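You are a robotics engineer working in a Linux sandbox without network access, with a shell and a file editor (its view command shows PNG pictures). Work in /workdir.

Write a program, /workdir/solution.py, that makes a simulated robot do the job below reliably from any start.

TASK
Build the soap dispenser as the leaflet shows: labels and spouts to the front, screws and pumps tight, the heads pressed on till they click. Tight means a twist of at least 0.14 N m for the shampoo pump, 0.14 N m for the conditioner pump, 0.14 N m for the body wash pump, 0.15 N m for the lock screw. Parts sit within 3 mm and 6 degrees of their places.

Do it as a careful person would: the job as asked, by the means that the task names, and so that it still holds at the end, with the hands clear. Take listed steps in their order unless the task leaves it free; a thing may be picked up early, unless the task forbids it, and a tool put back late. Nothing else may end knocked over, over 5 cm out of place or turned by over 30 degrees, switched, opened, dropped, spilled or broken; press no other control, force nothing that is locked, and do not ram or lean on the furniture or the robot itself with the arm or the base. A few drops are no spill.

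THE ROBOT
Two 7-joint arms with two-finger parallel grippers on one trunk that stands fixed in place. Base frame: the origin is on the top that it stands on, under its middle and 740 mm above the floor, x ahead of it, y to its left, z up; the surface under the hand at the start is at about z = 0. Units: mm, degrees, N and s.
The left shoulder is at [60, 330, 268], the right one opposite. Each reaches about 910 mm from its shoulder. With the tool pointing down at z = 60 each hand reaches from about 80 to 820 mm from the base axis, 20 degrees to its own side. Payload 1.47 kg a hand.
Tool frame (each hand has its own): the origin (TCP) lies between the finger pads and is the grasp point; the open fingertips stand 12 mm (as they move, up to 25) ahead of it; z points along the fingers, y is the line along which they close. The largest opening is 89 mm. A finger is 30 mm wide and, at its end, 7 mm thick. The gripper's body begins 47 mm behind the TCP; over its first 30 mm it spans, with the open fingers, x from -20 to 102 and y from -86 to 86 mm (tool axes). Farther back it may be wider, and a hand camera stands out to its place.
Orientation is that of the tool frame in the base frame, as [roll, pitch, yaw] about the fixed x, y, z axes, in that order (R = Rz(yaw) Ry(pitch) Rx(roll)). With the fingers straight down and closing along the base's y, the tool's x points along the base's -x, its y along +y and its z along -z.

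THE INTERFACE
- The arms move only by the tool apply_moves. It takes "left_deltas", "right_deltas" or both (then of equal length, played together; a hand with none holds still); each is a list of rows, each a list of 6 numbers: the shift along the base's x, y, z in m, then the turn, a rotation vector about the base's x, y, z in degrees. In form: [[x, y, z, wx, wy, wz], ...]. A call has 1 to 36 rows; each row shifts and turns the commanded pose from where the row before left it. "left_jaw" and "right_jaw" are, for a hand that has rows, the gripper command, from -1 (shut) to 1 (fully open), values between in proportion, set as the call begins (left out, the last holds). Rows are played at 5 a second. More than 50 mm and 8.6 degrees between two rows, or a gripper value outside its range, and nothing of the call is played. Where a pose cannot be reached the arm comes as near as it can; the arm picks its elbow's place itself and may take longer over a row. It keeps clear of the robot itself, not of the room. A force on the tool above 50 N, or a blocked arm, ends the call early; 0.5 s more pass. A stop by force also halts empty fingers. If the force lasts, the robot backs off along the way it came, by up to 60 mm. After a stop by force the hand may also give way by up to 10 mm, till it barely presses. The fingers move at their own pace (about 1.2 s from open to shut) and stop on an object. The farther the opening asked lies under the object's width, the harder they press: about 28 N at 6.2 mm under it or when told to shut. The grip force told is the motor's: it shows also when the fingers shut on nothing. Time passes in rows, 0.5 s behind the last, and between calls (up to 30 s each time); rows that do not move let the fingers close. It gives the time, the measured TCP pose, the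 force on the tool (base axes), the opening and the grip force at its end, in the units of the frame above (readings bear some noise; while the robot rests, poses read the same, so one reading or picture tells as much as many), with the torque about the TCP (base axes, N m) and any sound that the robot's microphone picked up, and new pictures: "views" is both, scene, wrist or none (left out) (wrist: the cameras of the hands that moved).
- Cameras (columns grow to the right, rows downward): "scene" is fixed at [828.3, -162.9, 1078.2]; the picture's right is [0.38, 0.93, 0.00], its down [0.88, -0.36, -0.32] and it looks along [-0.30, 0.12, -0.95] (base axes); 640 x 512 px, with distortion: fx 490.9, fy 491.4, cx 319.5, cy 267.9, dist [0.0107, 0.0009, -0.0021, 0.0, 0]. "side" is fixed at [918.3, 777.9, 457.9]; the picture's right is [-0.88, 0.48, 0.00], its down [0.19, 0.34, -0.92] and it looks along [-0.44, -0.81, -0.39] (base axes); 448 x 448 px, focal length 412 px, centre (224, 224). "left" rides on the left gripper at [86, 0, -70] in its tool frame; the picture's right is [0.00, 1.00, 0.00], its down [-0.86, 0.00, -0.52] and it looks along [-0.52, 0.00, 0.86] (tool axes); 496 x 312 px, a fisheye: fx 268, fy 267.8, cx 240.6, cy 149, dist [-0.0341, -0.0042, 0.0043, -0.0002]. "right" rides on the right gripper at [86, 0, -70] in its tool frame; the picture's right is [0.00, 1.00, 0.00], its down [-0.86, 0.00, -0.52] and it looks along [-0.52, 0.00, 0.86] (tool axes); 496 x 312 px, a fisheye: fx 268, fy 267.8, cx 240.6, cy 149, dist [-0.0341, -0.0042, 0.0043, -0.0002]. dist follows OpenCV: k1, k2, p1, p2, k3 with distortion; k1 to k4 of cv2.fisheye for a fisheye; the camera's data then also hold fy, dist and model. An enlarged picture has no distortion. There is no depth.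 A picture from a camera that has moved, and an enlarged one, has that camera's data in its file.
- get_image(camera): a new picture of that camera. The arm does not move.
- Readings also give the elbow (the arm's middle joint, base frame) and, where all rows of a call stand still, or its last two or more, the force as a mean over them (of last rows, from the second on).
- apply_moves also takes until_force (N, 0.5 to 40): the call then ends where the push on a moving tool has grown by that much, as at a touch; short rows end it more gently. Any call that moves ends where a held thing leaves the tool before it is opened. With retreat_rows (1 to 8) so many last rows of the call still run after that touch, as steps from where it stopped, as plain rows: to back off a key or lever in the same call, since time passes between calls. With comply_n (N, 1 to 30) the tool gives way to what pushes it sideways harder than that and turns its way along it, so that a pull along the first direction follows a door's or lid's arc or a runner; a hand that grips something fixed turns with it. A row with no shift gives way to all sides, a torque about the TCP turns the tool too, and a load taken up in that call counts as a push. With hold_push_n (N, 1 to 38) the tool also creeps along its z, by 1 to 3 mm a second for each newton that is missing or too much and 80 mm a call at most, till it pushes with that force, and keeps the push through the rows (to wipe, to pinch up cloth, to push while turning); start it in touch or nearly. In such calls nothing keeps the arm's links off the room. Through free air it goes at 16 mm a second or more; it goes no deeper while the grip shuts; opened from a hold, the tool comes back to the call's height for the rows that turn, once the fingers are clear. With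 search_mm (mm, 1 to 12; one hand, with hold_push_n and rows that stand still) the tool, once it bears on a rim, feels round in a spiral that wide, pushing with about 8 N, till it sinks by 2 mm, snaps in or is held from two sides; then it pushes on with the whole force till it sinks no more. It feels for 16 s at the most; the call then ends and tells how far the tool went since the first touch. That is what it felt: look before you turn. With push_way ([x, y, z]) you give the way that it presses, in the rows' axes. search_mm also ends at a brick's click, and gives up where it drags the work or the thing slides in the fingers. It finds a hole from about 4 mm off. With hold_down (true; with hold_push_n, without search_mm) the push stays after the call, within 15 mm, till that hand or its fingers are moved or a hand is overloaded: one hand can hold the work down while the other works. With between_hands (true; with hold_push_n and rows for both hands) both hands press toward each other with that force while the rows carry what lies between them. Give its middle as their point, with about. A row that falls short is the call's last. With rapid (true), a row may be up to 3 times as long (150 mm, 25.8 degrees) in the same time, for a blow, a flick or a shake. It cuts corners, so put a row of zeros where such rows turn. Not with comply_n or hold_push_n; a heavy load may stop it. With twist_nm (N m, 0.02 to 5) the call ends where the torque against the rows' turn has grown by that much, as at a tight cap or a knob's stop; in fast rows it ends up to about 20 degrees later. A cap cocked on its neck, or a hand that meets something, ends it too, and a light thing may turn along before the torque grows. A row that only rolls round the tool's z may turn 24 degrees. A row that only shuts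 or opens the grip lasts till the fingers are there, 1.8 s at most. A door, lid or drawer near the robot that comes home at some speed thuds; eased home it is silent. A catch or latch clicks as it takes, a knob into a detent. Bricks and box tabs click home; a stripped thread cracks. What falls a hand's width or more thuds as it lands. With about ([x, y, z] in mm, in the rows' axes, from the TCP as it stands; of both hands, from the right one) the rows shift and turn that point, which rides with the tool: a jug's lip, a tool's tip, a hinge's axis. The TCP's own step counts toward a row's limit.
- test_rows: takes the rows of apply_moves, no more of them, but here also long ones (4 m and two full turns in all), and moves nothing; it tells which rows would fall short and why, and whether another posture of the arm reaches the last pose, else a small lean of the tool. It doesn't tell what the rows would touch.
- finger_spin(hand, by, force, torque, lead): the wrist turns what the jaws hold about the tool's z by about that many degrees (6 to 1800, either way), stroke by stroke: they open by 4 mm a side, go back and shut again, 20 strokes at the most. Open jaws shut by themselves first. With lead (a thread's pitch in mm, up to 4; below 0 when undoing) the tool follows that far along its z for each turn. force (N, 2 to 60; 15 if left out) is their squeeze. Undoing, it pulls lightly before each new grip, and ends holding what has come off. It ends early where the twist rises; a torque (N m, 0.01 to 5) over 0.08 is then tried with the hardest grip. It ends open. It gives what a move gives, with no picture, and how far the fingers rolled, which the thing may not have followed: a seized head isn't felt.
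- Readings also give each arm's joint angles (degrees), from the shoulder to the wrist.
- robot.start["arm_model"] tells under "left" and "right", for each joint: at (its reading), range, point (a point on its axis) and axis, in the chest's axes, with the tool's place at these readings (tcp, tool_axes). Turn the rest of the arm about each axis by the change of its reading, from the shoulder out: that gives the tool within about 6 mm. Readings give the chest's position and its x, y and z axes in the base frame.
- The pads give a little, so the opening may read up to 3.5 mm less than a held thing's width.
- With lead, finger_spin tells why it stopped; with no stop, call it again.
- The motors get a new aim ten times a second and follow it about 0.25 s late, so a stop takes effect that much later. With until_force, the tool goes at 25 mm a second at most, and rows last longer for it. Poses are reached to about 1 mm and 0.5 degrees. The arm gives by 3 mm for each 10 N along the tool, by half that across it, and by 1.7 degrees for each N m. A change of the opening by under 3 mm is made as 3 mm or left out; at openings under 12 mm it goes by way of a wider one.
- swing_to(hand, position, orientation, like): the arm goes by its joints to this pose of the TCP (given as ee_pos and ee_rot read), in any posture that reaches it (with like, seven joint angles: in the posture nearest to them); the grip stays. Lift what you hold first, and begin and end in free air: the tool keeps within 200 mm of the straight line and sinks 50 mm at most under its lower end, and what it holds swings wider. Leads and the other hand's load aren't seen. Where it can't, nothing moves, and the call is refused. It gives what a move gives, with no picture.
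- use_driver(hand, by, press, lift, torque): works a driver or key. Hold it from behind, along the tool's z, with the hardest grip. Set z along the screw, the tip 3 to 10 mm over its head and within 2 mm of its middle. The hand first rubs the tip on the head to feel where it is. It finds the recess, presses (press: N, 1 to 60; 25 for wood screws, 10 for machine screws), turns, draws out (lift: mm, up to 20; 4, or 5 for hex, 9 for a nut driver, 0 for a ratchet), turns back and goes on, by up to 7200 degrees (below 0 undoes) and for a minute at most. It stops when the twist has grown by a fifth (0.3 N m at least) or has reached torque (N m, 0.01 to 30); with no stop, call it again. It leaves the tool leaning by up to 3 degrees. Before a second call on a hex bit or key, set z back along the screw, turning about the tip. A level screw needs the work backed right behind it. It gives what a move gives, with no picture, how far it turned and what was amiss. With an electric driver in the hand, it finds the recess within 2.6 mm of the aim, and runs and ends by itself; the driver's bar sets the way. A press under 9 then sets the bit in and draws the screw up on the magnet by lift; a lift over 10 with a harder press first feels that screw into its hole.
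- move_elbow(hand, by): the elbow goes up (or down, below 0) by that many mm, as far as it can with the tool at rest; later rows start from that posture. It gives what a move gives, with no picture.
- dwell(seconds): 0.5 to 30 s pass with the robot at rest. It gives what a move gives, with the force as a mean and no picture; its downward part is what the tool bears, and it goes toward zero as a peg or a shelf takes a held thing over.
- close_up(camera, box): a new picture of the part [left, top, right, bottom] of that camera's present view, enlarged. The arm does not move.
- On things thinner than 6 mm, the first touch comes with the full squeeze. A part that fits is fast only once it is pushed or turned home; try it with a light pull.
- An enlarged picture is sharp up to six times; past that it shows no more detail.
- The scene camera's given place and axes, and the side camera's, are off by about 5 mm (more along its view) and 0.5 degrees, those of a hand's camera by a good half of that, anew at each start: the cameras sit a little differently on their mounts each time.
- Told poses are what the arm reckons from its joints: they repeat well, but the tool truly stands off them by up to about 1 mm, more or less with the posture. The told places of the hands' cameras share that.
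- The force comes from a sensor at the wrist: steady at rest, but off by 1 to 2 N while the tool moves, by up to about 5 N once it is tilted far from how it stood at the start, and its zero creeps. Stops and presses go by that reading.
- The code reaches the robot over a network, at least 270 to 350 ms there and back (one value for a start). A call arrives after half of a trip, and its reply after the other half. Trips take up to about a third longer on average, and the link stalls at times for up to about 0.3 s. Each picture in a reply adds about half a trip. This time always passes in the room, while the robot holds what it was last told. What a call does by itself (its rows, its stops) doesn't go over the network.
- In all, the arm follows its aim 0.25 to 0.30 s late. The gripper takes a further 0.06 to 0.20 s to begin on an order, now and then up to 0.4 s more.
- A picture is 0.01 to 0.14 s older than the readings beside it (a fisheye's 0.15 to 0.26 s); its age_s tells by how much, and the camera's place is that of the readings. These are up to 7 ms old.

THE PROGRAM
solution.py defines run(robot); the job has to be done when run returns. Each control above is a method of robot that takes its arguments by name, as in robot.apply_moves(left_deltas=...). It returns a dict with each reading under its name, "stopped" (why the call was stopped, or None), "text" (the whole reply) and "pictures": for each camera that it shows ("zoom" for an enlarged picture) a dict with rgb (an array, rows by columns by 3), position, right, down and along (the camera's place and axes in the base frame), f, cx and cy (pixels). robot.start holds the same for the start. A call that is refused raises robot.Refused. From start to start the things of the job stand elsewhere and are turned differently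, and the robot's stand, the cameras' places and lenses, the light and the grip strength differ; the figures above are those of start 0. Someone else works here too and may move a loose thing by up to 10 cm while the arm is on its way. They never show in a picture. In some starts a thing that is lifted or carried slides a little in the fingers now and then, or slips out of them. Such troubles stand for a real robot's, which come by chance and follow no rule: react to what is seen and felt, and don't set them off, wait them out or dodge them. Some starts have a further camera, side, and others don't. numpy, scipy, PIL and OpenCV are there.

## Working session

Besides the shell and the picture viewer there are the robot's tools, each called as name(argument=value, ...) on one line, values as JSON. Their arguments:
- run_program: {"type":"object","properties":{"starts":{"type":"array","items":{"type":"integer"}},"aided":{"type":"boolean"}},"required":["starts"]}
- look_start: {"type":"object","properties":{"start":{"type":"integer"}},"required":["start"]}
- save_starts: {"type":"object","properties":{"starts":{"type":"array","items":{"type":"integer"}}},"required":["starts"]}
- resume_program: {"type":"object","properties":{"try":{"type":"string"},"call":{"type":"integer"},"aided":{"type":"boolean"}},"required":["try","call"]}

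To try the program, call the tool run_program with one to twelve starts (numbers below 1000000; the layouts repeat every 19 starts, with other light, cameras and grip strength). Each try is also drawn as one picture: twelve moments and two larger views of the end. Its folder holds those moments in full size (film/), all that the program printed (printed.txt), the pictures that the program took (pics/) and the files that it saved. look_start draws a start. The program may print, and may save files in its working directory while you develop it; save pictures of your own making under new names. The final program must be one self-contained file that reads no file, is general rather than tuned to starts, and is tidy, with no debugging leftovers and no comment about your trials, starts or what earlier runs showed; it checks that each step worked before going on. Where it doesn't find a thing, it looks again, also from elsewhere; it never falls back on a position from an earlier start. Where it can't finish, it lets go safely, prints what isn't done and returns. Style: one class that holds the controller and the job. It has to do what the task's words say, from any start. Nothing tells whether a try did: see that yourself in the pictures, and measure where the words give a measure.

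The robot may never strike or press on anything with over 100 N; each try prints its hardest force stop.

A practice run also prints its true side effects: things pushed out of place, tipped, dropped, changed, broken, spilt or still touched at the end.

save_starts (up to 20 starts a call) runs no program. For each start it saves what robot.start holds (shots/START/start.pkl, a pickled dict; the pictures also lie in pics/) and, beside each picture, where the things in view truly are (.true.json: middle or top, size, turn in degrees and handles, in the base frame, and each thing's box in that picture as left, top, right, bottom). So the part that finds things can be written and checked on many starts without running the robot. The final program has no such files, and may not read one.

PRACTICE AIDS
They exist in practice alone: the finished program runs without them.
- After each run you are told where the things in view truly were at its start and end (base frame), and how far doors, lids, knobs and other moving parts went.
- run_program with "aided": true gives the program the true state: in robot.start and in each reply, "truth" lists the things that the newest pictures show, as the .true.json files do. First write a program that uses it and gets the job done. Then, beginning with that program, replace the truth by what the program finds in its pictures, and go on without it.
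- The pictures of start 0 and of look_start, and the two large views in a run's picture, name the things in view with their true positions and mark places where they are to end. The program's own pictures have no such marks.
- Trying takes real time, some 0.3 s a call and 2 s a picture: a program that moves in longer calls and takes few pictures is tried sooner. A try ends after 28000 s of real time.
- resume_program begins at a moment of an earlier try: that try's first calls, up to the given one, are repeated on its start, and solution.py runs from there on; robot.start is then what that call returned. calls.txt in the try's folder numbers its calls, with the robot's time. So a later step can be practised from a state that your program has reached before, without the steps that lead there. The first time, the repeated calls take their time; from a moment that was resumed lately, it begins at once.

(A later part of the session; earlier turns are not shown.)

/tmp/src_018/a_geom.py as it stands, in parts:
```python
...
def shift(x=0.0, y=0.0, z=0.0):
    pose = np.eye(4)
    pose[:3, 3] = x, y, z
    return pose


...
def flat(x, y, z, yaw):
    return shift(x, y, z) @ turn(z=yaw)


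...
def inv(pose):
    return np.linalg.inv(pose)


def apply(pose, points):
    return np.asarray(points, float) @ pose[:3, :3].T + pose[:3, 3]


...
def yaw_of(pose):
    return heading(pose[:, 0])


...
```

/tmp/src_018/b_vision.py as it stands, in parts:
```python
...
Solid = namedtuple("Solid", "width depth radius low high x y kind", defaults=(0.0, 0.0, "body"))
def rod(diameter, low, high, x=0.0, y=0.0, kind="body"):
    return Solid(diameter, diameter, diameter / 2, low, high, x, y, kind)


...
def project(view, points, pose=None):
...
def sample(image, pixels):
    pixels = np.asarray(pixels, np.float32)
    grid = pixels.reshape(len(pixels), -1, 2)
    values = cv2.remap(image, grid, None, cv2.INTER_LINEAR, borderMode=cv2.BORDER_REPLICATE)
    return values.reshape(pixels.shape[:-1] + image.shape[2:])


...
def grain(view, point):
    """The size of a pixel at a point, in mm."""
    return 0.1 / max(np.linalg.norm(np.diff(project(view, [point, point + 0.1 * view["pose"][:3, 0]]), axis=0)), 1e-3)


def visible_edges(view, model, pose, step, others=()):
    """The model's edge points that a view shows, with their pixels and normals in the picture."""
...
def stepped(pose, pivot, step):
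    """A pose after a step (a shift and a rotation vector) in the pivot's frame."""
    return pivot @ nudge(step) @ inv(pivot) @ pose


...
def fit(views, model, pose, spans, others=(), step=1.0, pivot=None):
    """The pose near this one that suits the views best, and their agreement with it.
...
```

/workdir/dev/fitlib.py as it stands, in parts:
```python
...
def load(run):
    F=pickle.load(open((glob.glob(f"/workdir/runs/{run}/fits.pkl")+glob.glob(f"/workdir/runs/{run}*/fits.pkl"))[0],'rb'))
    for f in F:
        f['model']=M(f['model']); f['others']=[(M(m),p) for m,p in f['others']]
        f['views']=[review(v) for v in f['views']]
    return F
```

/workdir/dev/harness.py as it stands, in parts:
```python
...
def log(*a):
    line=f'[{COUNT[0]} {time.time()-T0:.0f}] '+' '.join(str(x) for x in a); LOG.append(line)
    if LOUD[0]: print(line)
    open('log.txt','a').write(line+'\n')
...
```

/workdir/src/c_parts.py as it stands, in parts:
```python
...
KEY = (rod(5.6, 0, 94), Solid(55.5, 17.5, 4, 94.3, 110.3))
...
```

```bash
cd /workdir; cat dev/fitlib.py; for s in 152 153 156 157 158 159 161 163 164 165 168 169; do echo == $s $(grep -m1 LAYOUT runs/019_start$s/log.txt); grep -E "fit[0-9]+ (key|held key)|BEFORE KEY|AFTER KEY|moved" runs/019_start$s/log.txt | awk '/ key/||/KEY/' | cut -c1-190 | head -5; done
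```

```text
exec(open('/workdir/dev/vis.py').read())
def six(p): return np.array([*p[:3,3],*Rotation.from_matrix(p[:3,:3]).as_rotvec(degrees=True)])
def M(m): return tuple(Solid(*s) for s in m)
def load(run):
    F=pickle.load(open((glob.glob(f"/workdir/runs/{run}/fits.pkl")+glob.glob(f"/workdir/runs/{run}*/fits.pkl"))[0],'rb'))
    for f in F:
        f['model']=M(f['model']); f['others']=[(M(m),p) for m,p in f['others']]
        f['views']=[review(v) for v in f['views']]
    return F
== 152 [0 0] LAYOUT 0
[293 3621]   fit43 key [601.32 397.54   4.   -87.54   0.  ] d [-0.73 -0.06  0.    0.    0.   -0.19] score 0.77
[301 3677]   fit44 held key [454.4  108.18 162.   150.89   0.25] d [ 1.23  0.17  0.    0.06 -0.11  0.  ] score 0.43
[304 3700]   fit46 held key [452.79 107.63 130.9  150.4    0.34] d [ 1.57  0.15  0.    0.06 -0.21  0.  ] score 0.41
[305 3706] BEFORE KEY 59.0 [454.91 107.7  132.  ] [('lock screw', [603.0, 349.0, 16.0], 0), ('lock screw', [455.0, 107.0, 115.0], 0), ('hex key', [455.0, 108.0, 188.0], 0)]
[306 3843] AFTER KEY 59.0 tip z 120.30051274341533
== 153 [0 0] LAYOUT 1
[302 3875]   fit43 key [610.4  384.69   4.    87.94   0.  ] d [ 2.46  0.59  0.    0.    0.   -0.38] score 0.79
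[310 3937]   fit44 held key [432.21  94.19 161.96 -32.11   0.3 ] d [-1.62  0.64  0.01  0.26  0.2  -0.  ] score 0.43
[313 3960]   fit46 held key [435.58  92.33 130.7  -32.58   0.3 ] d [ 0.86 -0.2  -0.   -0.09  0.   -0.  ] score 0.33
[314 3966] BEFORE KEY 40.0 [433.65  93.34 132.  ] [('lock screw', [608.0, 337.0, 16.0], 0), ('lock screw', [434.0, 94.0, 115.0], 0), ('hex key', [433.0, 94.0, 189.0], 1)]
[315 4045] AFTER KEY 25.0 tip z 122.65378824059061
== 156 [0 0] LAYOUT 4
[288 3513]   fit43 key [591.03 446.66   4.   -92.02   0.  ] d [-1.46  0.16  0.    0.    0.   -0.95] score 0.76
[296 3571]   fit44 held key [354.27   3.61 162.45 131.95   0.13] d [ 1.45 -0.37  0.01 -0.13 -0.13 -0.  ] score 0.40
[299 3594]   fit46 held key [353.92   4.93 130.48 131.98   0.39] d [ 1.76  0.08  0.    0.03 -0.24  0.  ] score 0.50
[300 3600] BEFORE KEY -53.0 [355.18   3.2  132.  ] [('lock screw', [356.0, 3.0, 115.0], 0), ('lock screw', [588.0, 354.0, 16.0], 0), ('hex key', [355.0, 2.0, 189.0], 0)]
[301 3682] AFTER KEY -70.0 tip z 122.63697642999675
== 157 [0 1] LAYOUT 5
[327 4228]   fit48 key [606.82 379.53   4.    85.36   0.  ] d [ 2.6   2.2   0.    0.    0.   -0.22] score 0.81
[335 4291]   fit49 held key [484.71  90.86 161.69 -29.07   0.35] d [-1.3  -0.12  0.   -0.04  0.1   0.  ] score 0.25
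[338 4311]   fit51 held key [485.71  90.74 130.44 -29.56   0.35] d [-1.41 -0.22  0.01 -0.07  0.15  0.  ] score 0.43
[339 4319] BEFORE KEY 85.0 [486.21  91.26 132.  ] [('lock screw', [486.0, 92.0, 115.0], 0), ('lock screw', [599.0, 287.0, 16.0], 0), ('hex key', [485.0, 92.0, 189.0], 1)]
[340 4410] AFTER KEY 68.0 tip z 122.61414900497476
== 158 [0 0] LAYOUT 6
== 159 [0 0] LAYOUT 7
[321 5111]   fit51 key [610.28 384.2    4.    85.74   0.  ] d [-1.96 -1.96  0.    0.    0.   -0.83] score 0.74
[329 5170]   fit52 held key [415.33 -98.85 162.58 -49.87   0.22] d [-0.55  0.06 -0.    0.02 -0.12 -0.  ] score 0.41
[332 5192]   fit54 held key [416.45 -99.73 130.49 -49.85   0.17] d [ 1.01  0.07  0.    0.04 -0.01 -0.  ] score 0.42
[333 5199] BEFORE KEY -103.0 [415.78 -98.29 132.  ] [('lock screw', [416.0, -99.0, 115.0], 0), ('lock screw', [604.0, 295.0, 16.0], 0), ('hex key', [417.0, -99.0, 188.0], 2)]
[334 5470] AFTER KEY -104.0 tip z 121.13176709896673
== 161 [0 0] LAYOUT 9
[344 4118]   fit45 key [645.28 447.21   4.   -87.2    0.  ] d [-1.18 -0.68  0.    0.    0.   -0.4 ] score 0.78
[352 4166]   fit46 held key [459.44  61.46 162.81 146.48   0.13] d [ 0.7   0.23 -0.    0.08  0.1   0.  ] score 0.44
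[355 4182]   fit48 held key [459.06  61.54 130.91 145.65   0.05] d [ 0.32  0.38  0.    0.13 -0.1   0.  ] score 0.42
[356 4187] BEFORE KEY -42.0 [458.8   61.89 132.  ] [('lock screw', [459.0, 62.0, 115.0], 0), ('lock screw', [650.0, 355.0, 16.0], 0), ('hex key', [459.0, 62.0, 187.0], 0)]
[357 4292] AFTER KEY -57.0 tip z 123.5101115701992
== 163 [0 0] LAYOUT 11
[323 4031]   fit45 key [636.77 451.85   4.    91.9    0.  ] d [ 0.04  3.77  0.    0.    0.   -0.06] score 0.75
[331 4087]   fit46 held key [444.11 147.14 162.42 -25.54   0.44] d [-0.95  0.12  0.    0.04 -0.05 -0.  ] score 0.40
[334 4105]   fit48 held key [443.81 147.51 131.42 -25.06   0.39] d [-0.43  0.01  0.    0.04  0.12 -0.  ] score 0.45
[335 4111] BEFORE KEY -21.0 [444.59 147.03 132.  ] [('lock screw', [445.0, 147.0, 115.0], 0), ('lock screw', [655.0, 348.0, 16.0], 0), ('hex key', [446.0, 147.0, 188.0], 0)]
[336 4181] AFTER KEY -36.0 tip z 124.02864711555661
== 164 [0 1] LAYOUT 12
[310 3928]   fit45 key [644.28 386.86   4.    88.33   0.  ] d [ 1.97  0.93  0.    0.    0.   -1.14] score 0.78
[318 3984]   fit46 held key [451.61  81.9  161.66 -32.12   0.15] d [-1.37  0.06  0.01  0.02  0.13 -0.  ] score 0.44
[321 4003]   fit48 held key [452.96  79.18 130.89 -32.11   0.05] d [ 0.81 -0.17 -0.   -0.07  0.06 -0.  ] score 0.32
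[322 4011] BEFORE KEY 162.0 [452.73  80.57 132.  ] [('lock screw', [452.0, 81.0, 115.0], 0), ('lock screw', [642.0, 294.0, 16.0], 0), ('hex key', [452.0, 81.0, 188.0], 0)]
[323 4090] AFTER KEY 147.0 tip z 123.2161679338251
== 165 [0 0] LAYOUT 13
[311 4028]   fit45 key [632.04 454.67   4.   -90.08   0.  ] d [-0.89 -0.37  0.    0.    0.    1.42] score 0.73
[319 4087]   fit46 held key [476.97 128.42 162.45 154.11   0.25] d [ 1.05 -0.6  -0.   -0.21 -0.01 -0.  ] score 0.41
[322 4105]   fit48 held key [477.32 127.99 130.96 154.11   0.25] d [ 0.18 -0.09  0.   -0.06 -0.05 -0.  ] score 0.33
[323 4112] BEFORE KEY -56.0 [478.01 128.44 132.  ] [('lock screw', [479.0, 128.0, 115.0], 0), ('hex key', [479.0, 129.0, 187.0], 0)]
[324 4192] AFTER KEY -69.0 tip z 124.30589052970716
== 168 [0 1] LAYOUT 16
[287 3508]   fit43 key [632.33 455.88   4.    90.37   0.  ] d [ 1.    0.92  0.    0.    0.   -0.36] score 0.77
[295 3558]   fit44 held key [581.55 147.32 161.96 -19.19   0.35] d [-1.41  0.71  0.01  0.27  0.12 -0.  ] score 0.32
[298 3582]   fit46 held key [582.44 144.96 130.8  -19.69   0.32] d [0.92 0.11 0.   0.04 0.02 0.  ] score 0.30
[299 3588] BEFORE KEY -26.0 [581.41 146.24 132.  ] [('lock screw', [582.0, 146.0, 115.0], 0), ('lock screw', [633.0, 363.0, 16.0], 0), ('hex key', [581.0, 147.0, 188.0], 1)]
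[300 3668] AFTER KEY -41.0 tip z 122.73451934545193
== 169 [0 1] LAYOUT 17
[321 4144]   fit45 key [652.93 487.45   4.    86.17   0.  ] d [ 6.58 -6.63  0.    0.    0.   -0.5 ] score 0.49
[334 4336]   fit47 key [647.64 475.8    4.   -73.93   0.  ] d [-0.24 -1.97  0.    0.    0.    0.47] score 0.79
[342 4394]   fit48 held key [594.58 166.73 162.33 -17.08   0.23] d [ 1.19 -0.    0.    0.01 -0.07  0.  ] score 0.29
[345 4411]   fit50 held key [593.71 165.83 130.54 -16.58   0.24] d [0.84 0.26 0.   0.09 0.03 0.  ] score 0.41
[346 4417] BEFORE KEY -1.0 [593.22 166.07 132.  ] [('lock screw', [593.0, 167.0, 115.0], 0), ('lock screw', [638.0, 390.0, 16.0], 0), ('hex key', [591.0, 167.0, 189.0], 4)]
```

```bash
cd /workdir; cat > /tmp/k1.py <<'E'
exec(open('/workdir/dev/fitlib.py').read())
tiles=[]
for s in (152,153,156,157,159,161,163,164,165,168,169):
    F=load(f'019_start{s}'); K=[f for f in F if f['tag']=='held key']; f=K[1]; v=f['views'][0]
    pose=f['start']; model=(Solid(5,5.6,1.9,0,94),)
    c=project(v,apply(pose,[[0,0,0]]))[0]; g=grain(v,pose[:3,3]); h=9/g; k=300/(2*h)
    A=np.array([[k,0,150-k*c[0]],[0,k,150-k*c[1]]]); im=cv2.warpAffine(v['rgb'].astype(np.float32),A,(300,300),flags=cv2.INTER_CUBIC)
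    im=(255*(np.clip(im[...,::-1],0,255)/255)**.6).astype(np.uint8).copy()
    pts,px,n=visible_edges(v,model,pose,.8)
    for p in px@A[:,:2].T+A[:,2]: cv2.circle(im,tuple(int(x) for x in p),1,(0,0,255),-1)
    tiles.append(im); print(s,round(g,3),v['rgb'].shape,len(pts),pts[:,2].max())
cv2.imwrite('/tmp/full.jpg',v['rgb'][...,::-1])
tiles.append(cv2.resize(np.clip(v['rgb'][...,::-1],0,255).astype(np.uint8),(300,300)))
cv2.imwrite('/tmp/m.jpg',np.vstack([np.hstack(tiles[i:i+4]) for i in (0,4,8)]))
E
OMP_NUM_THREADS=1 python3 /tmp/k1.py
```

```text
152 0.357 (496, 496, 3) 277 94.0
153 0.355 (496, 496, 3) 276 94.0
156 0.358 (496, 496, 3) 276 94.0
157 0.363 (496, 496, 3) 277 94.0
159 0.36 (496, 496, 3) 276 94.0
161 0.359 (496, 496, 3) 276 94.0
163 0.368 (496, 496, 3) 277 94.0
164 0.361 (496, 496, 3) 276 94.0
165 0.362 (496, 496, 3) 277 94.0
168 0.36 (496, 496, 3) 277 94.0
169 0.365 (496, 496, 3) 277 94.0
```

View /tmp/m.jpg

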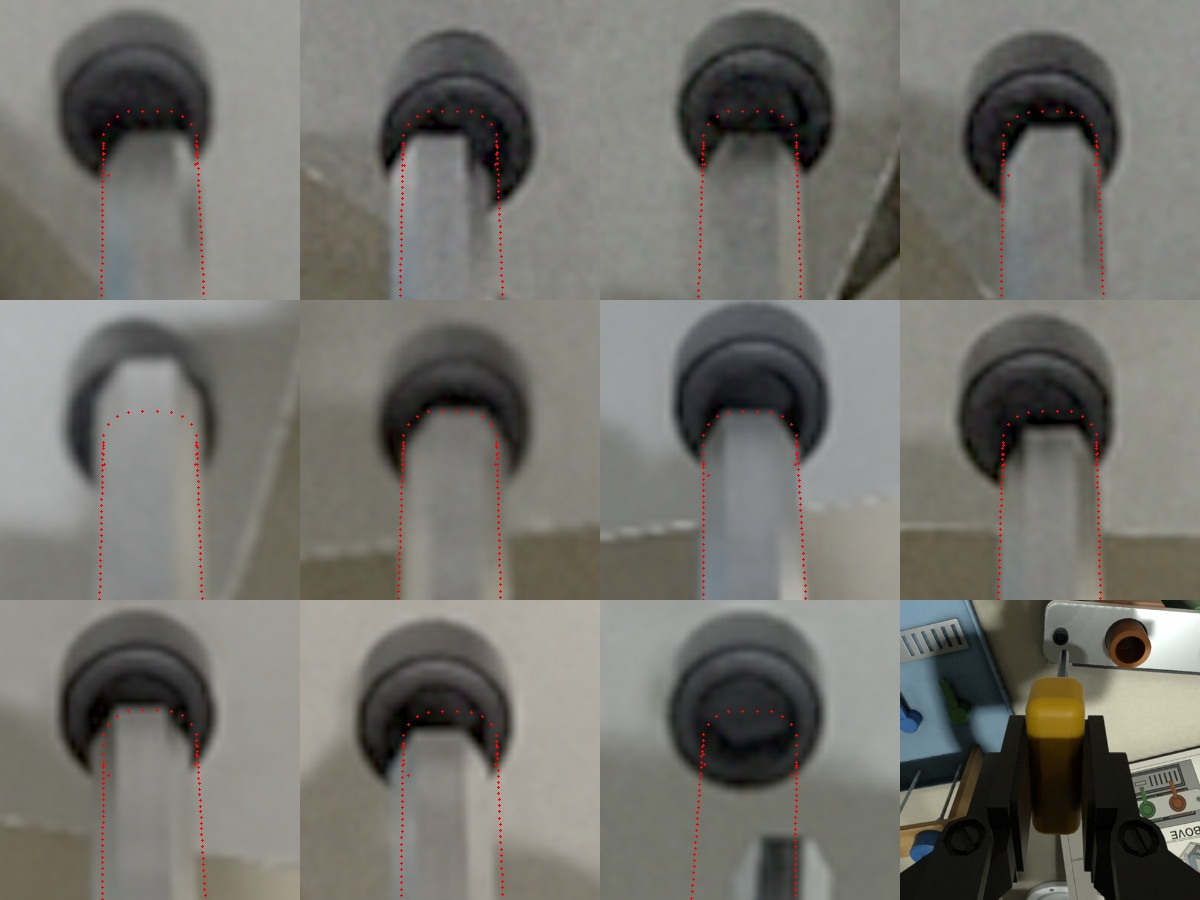

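```bash
cd /workdir; cat > /tmp/k2.py <<'E'
exec(open('/workdir/dev/fitlib.py').read())
rng=np.random.default_rng(0); tiles=[]
TIP=(rod(5.4,0,14),)
for s in (152,153,156,157,159,161,163,164,165,168,169):
    F=load(f'019_start{s}'); K=[f for f in F if f['tag']=='held key']; out=[]
    for j,f in enumerate(K[:2]):
        v=f['views'][0]; pads=f['pivot']; res=[]
        for tilt in (0,-1,1,-3,3):
            p0=stepped(f['start'],pads,(0,0,0,0,tilt,0))
            oth=[o for o in f['others']]+[((rod(7,13.5,94),KEY[1]),p0)]
            p,sc=fit([v],TIP,p0,(0,0.9,0,0,6,0),oth,0.6,pads)
            d=apply(inv(pads),p[:3,3])-apply(inv(pads),f['start'][:3,3]); res.append(f'{d[0]:+.1f},{d[1]:+.1f}/{sc:.2f}')
            if tilt==0: best=p
        out.append(' '.join(res))
    print(s,out[0],'|',out[1])
    c=project(v,best[None,:3,3])[0]; g=grain(v,best[:3,3]); k=300/(18/g)
    A=np.array([[k,0,150-k*c[0]],[0,k,150-k*c[1]]]); im=cv2.warpAffine(v['rgb'].astype(np.float32),A,(300,300),flags=cv2.INTER_CUBIC)
    im=(255*(np.clip(im[...,::-1],0,255)/255)**.6).astype(np.uint8).copy()
    for p in visible_edges(v,TIP,best,.6)[1]@A[:,:2].T+A[:,2]: cv2.circle(im,tuple(int(x) for x in p),1,(0,0,255),-1)
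    tiles.append(im)
tiles.append(tiles[0]*0)
cv2.imwrite('/tmp/m.jpg',np.vstack([np.hstack(tiles[i:i+4]) for i in (0,4,8)]))
E
OMP_NUM_THREADS=1 python3 /tmp/k2.py
```

```text
152 -1.8,-0.5/0.79 -1.8,-0.5/0.74 -1.7,-0.5/0.76 +14.7,+0.9/0.31 -1.8,-0.5/0.58 | -1.5,-0.2/0.77 -1.5,-0.2/0.74 -1.5,-0.2/0.80 +4.4,-0.8/0.53 -4.4,-0.2/0.57
153 -5.5,+1.0/0.73 -1.7,+0.9/0.62 -5.6,+1.0/0.69 -0.2,+0.9/0.38 -1.7,+0.7/0.67 | -1.8,+0.7/0.84 -1.8,+0.8/0.83 -1.8,+0.7/0.81 +1.1,-0.8/0.56 -1.8,+0.7/0.74
156 -1.6,+0.2/0.73 -1.6,+0.2/0.67 -1.6,+0.2/0.73 +15.0,+0.2/0.41 -9.6,+0.7/0.79 | -3.7,-0.4/0.55 +2.7,+0.0/0.60 -3.6,-0.4/0.61 +2.7,+0.0/0.63 -3.6,-0.4/0.52
157 -5.0,-0.2/0.30 -1.6,-0.6/0.55 -5.2,-0.4/0.56 +2.9,-0.3/0.31 -7.4,+0.4/0.66 | -1.3,-0.1/0.74 -1.3,-0.0/0.64 -1.3,-0.1/0.78 -1.3,-0.1/0.54 -1.3,-0.1/0.76
159 -5.7,-0.7/0.48 +3.2,-0.0/0.68 -6.3,-0.7/0.78 +3.1,-0.0/0.71 -6.5,-0.7/0.82 | +3.2,-0.0/0.76 +3.2,+0.0/0.78 +3.2,-0.0/0.75 +3.1,+0.1/0.86 +3.2,-0.0/0.70
161 -0.4,-0.5/0.65 -0.4,-0.2/0.81 -0.3,-0.5/0.55 -0.4,-0.1/0.67 -9.3,+0.6/0.65 | -0.2,-0.3/0.76 -0.2,-0.3/0.78 -0.2,-0.3/0.71 -0.2,-0.3/0.73 -8.8,+0.3/0.35
163 -1.1,-0.3/0.43 -1.2,-0.4/0.44 -6.7,+0.4/0.49 -0.1,+0.2/0.59 -8.9,+0.4/0.70 | -0.3,-0.0/0.64 -0.3,+0.0/0.66 -5.3,+0.3/0.44 -0.3,+0.0/0.72 -8.1,+0.4/0.69
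164 -1.4,-0.0/0.72 -1.4,-0.0/0.65 -1.3,-0.0/0.78 +0.6,+0.1/0.24 -10.3,-0.5/0.55 | +2.6,+0.8/0.65 +2.6,+0.8/0.63 +2.6,+0.9/0.66 +2.5,+0.8/0.61 -7.4,+0.4/0.50
165 -3.4,+0.9/0.73 -3.5,+0.9/0.79 -3.3,+0.9/0.62 -3.5,+0.9/0.85 -2.1,+0.7/0.69 | +4.4,-0.7/0.66 +4.4,-0.7/0.67 +4.4,-0.7/0.64 +4.3,-0.7/0.69 +4.5,-0.7/0.65
168 -7.6,+0.7/0.76 -2.0,+0.9/0.66 -9.3,+0.7/0.80 -2.7,+0.8/0.70 -11.6,+0.7/0.83 | +4.5,-0.6/0.59 +2.0,+0.7/0.62 +4.6,-0.6/0.55 +2.0,+0.7/0.65 +4.6,-0.6/0.55
169 -8.6,-0.6/0.68 -8.3,-0.6/0.68 -11.8,-0.4/0.82 -3.9,-0.5/0.54 -8.4,-0.6/0.60 | +2.7,+0.6/0.43 +2.7,+0.6/0.48 -7.6,-0.4/0.58 -5.4,-0.5/0.83 -9.3,-0.4/0.44
```

```bash
cd /workdir; cat > /tmp/k3.py <<'E'
exec(open('/workdir/dev/fitlib.py').read())
def key_tip(view, pose, span):
    """pose: level frame at tip, x toward camera"""
    angles=np.radians(np.arange(-90,91,15)); arc=np.column_stack([np.cos(angles),np.sin(angles),0*angles])
    steps=np.array(list(product(np.arange(-span,span+.1,.2),np.arange(-1.6,1.7,.2),[0])))
    light=np.log(view['image'].mean(2)+14)
    def ring(r,z=0): return sample(light,project(view,apply(pose,steps[:,None]+arc*r+[0,0,z])))
    inner=np.minimum(np.minimum(ring(2.1),ring(2.1,3)),ring(2.1,6)); c=(inner-ring(3.3)).mean(1)
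    return steps[c.argmax()],c.max(),steps,c
tiles=[]
for s in (152,153,156,157,159,161,163,164,165,168,169):
    F=load(f'019_start{s}'); K=[f for f in F if f['tag']=='held key']; out=[]
    for j,f in enumerate(K[:2]):
        v=f['views'][0]; pads=f['pivot']; fr=flat(*f['start'][:3,3],yaw_of(pads))
        d,c,steps,cs=key_tip(v,fr,10); sec=cs[np.linalg.norm(steps-d,axis=1)>2].max()
        out.append(f'{d[0]:+.1f},{d[1]:+.1f} c{c:.2f} second {sec:.2f}')
    print(s,out[0],'|',out[1]); best=fr@shift(*d)
    c=project(v,best[None,:3,3])[0]; g=grain(v,best[:3,3]); k=300/(18/g)
    A=np.array([[k,0,150-k*c[0]],[0,k,150-k*c[1]]]); im=cv2.warpAffine(v['rgb'].astype(np.float32),A,(300,300),flags=cv2.INTER_CUBIC)
    im=(255*(np.clip(im[...,::-1],0,255)/255)**.6).astype(np.uint8).copy()
    a=np.radians(np.arange(30,390,60))
    for p in project(v,apply(best,np.column_stack([np.cos(a),np.sin(a),0*a])*2.85))@A[:,:2].T+A[:,2]: cv2.circle(im,tuple(int(x) for x in p),2,(0,0,255),-1)
    tiles.append(im)
tiles.append(tiles[0]*0)
cv2.imwrite('/tmp/m.jpg',np.vstack([np.hstack(tiles[i:i+4]) for i in (0,4,8)]))
E
OMP_NUM_THREADS=1 python3 /tmp/k3.py
```

```text
152 +7.6,-1.6 c0.28 second 0.26 | -1.2,-0.2 c0.72 second 0.22
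153 +7.0,+0.2 c0.31 second 0.30 | -1.6,+0.8 c1.12 second 0.25
156 +8.0,-1.6 c0.24 second 0.24 | -1.6,-0.2 c0.69 second 0.33
157 +7.8,+0.2 c0.33 second 0.30 | -1.0,-0.0 c1.21 second 0.41
159 +7.6,+1.6 c0.24 second 0.19 | +3.2,+0.2 c0.77 second 0.32
161 -0.2,-0.0 c0.29 second 0.26 | -0.0,-0.2 c1.11 second 0.34
163 +8.4,-1.6 c0.35 second 0.33 | -0.0,-0.0 c0.92 second 0.28
164 +7.6,+1.4 c0.34 second 0.29 | -1.0,-0.0 c0.78 second 0.38
165 +7.0,+0.6 c0.36 second 0.33 | +0.2,+0.6 c1.03 second 0.37
168 +6.8,+1.6 c0.35 second 0.31 | -1.2,+0.6 c1.15 second 0.22
169 +7.2,-1.4 c0.35 second 0.31 | -4.8,+1.6 c0.31 second 0.29
```

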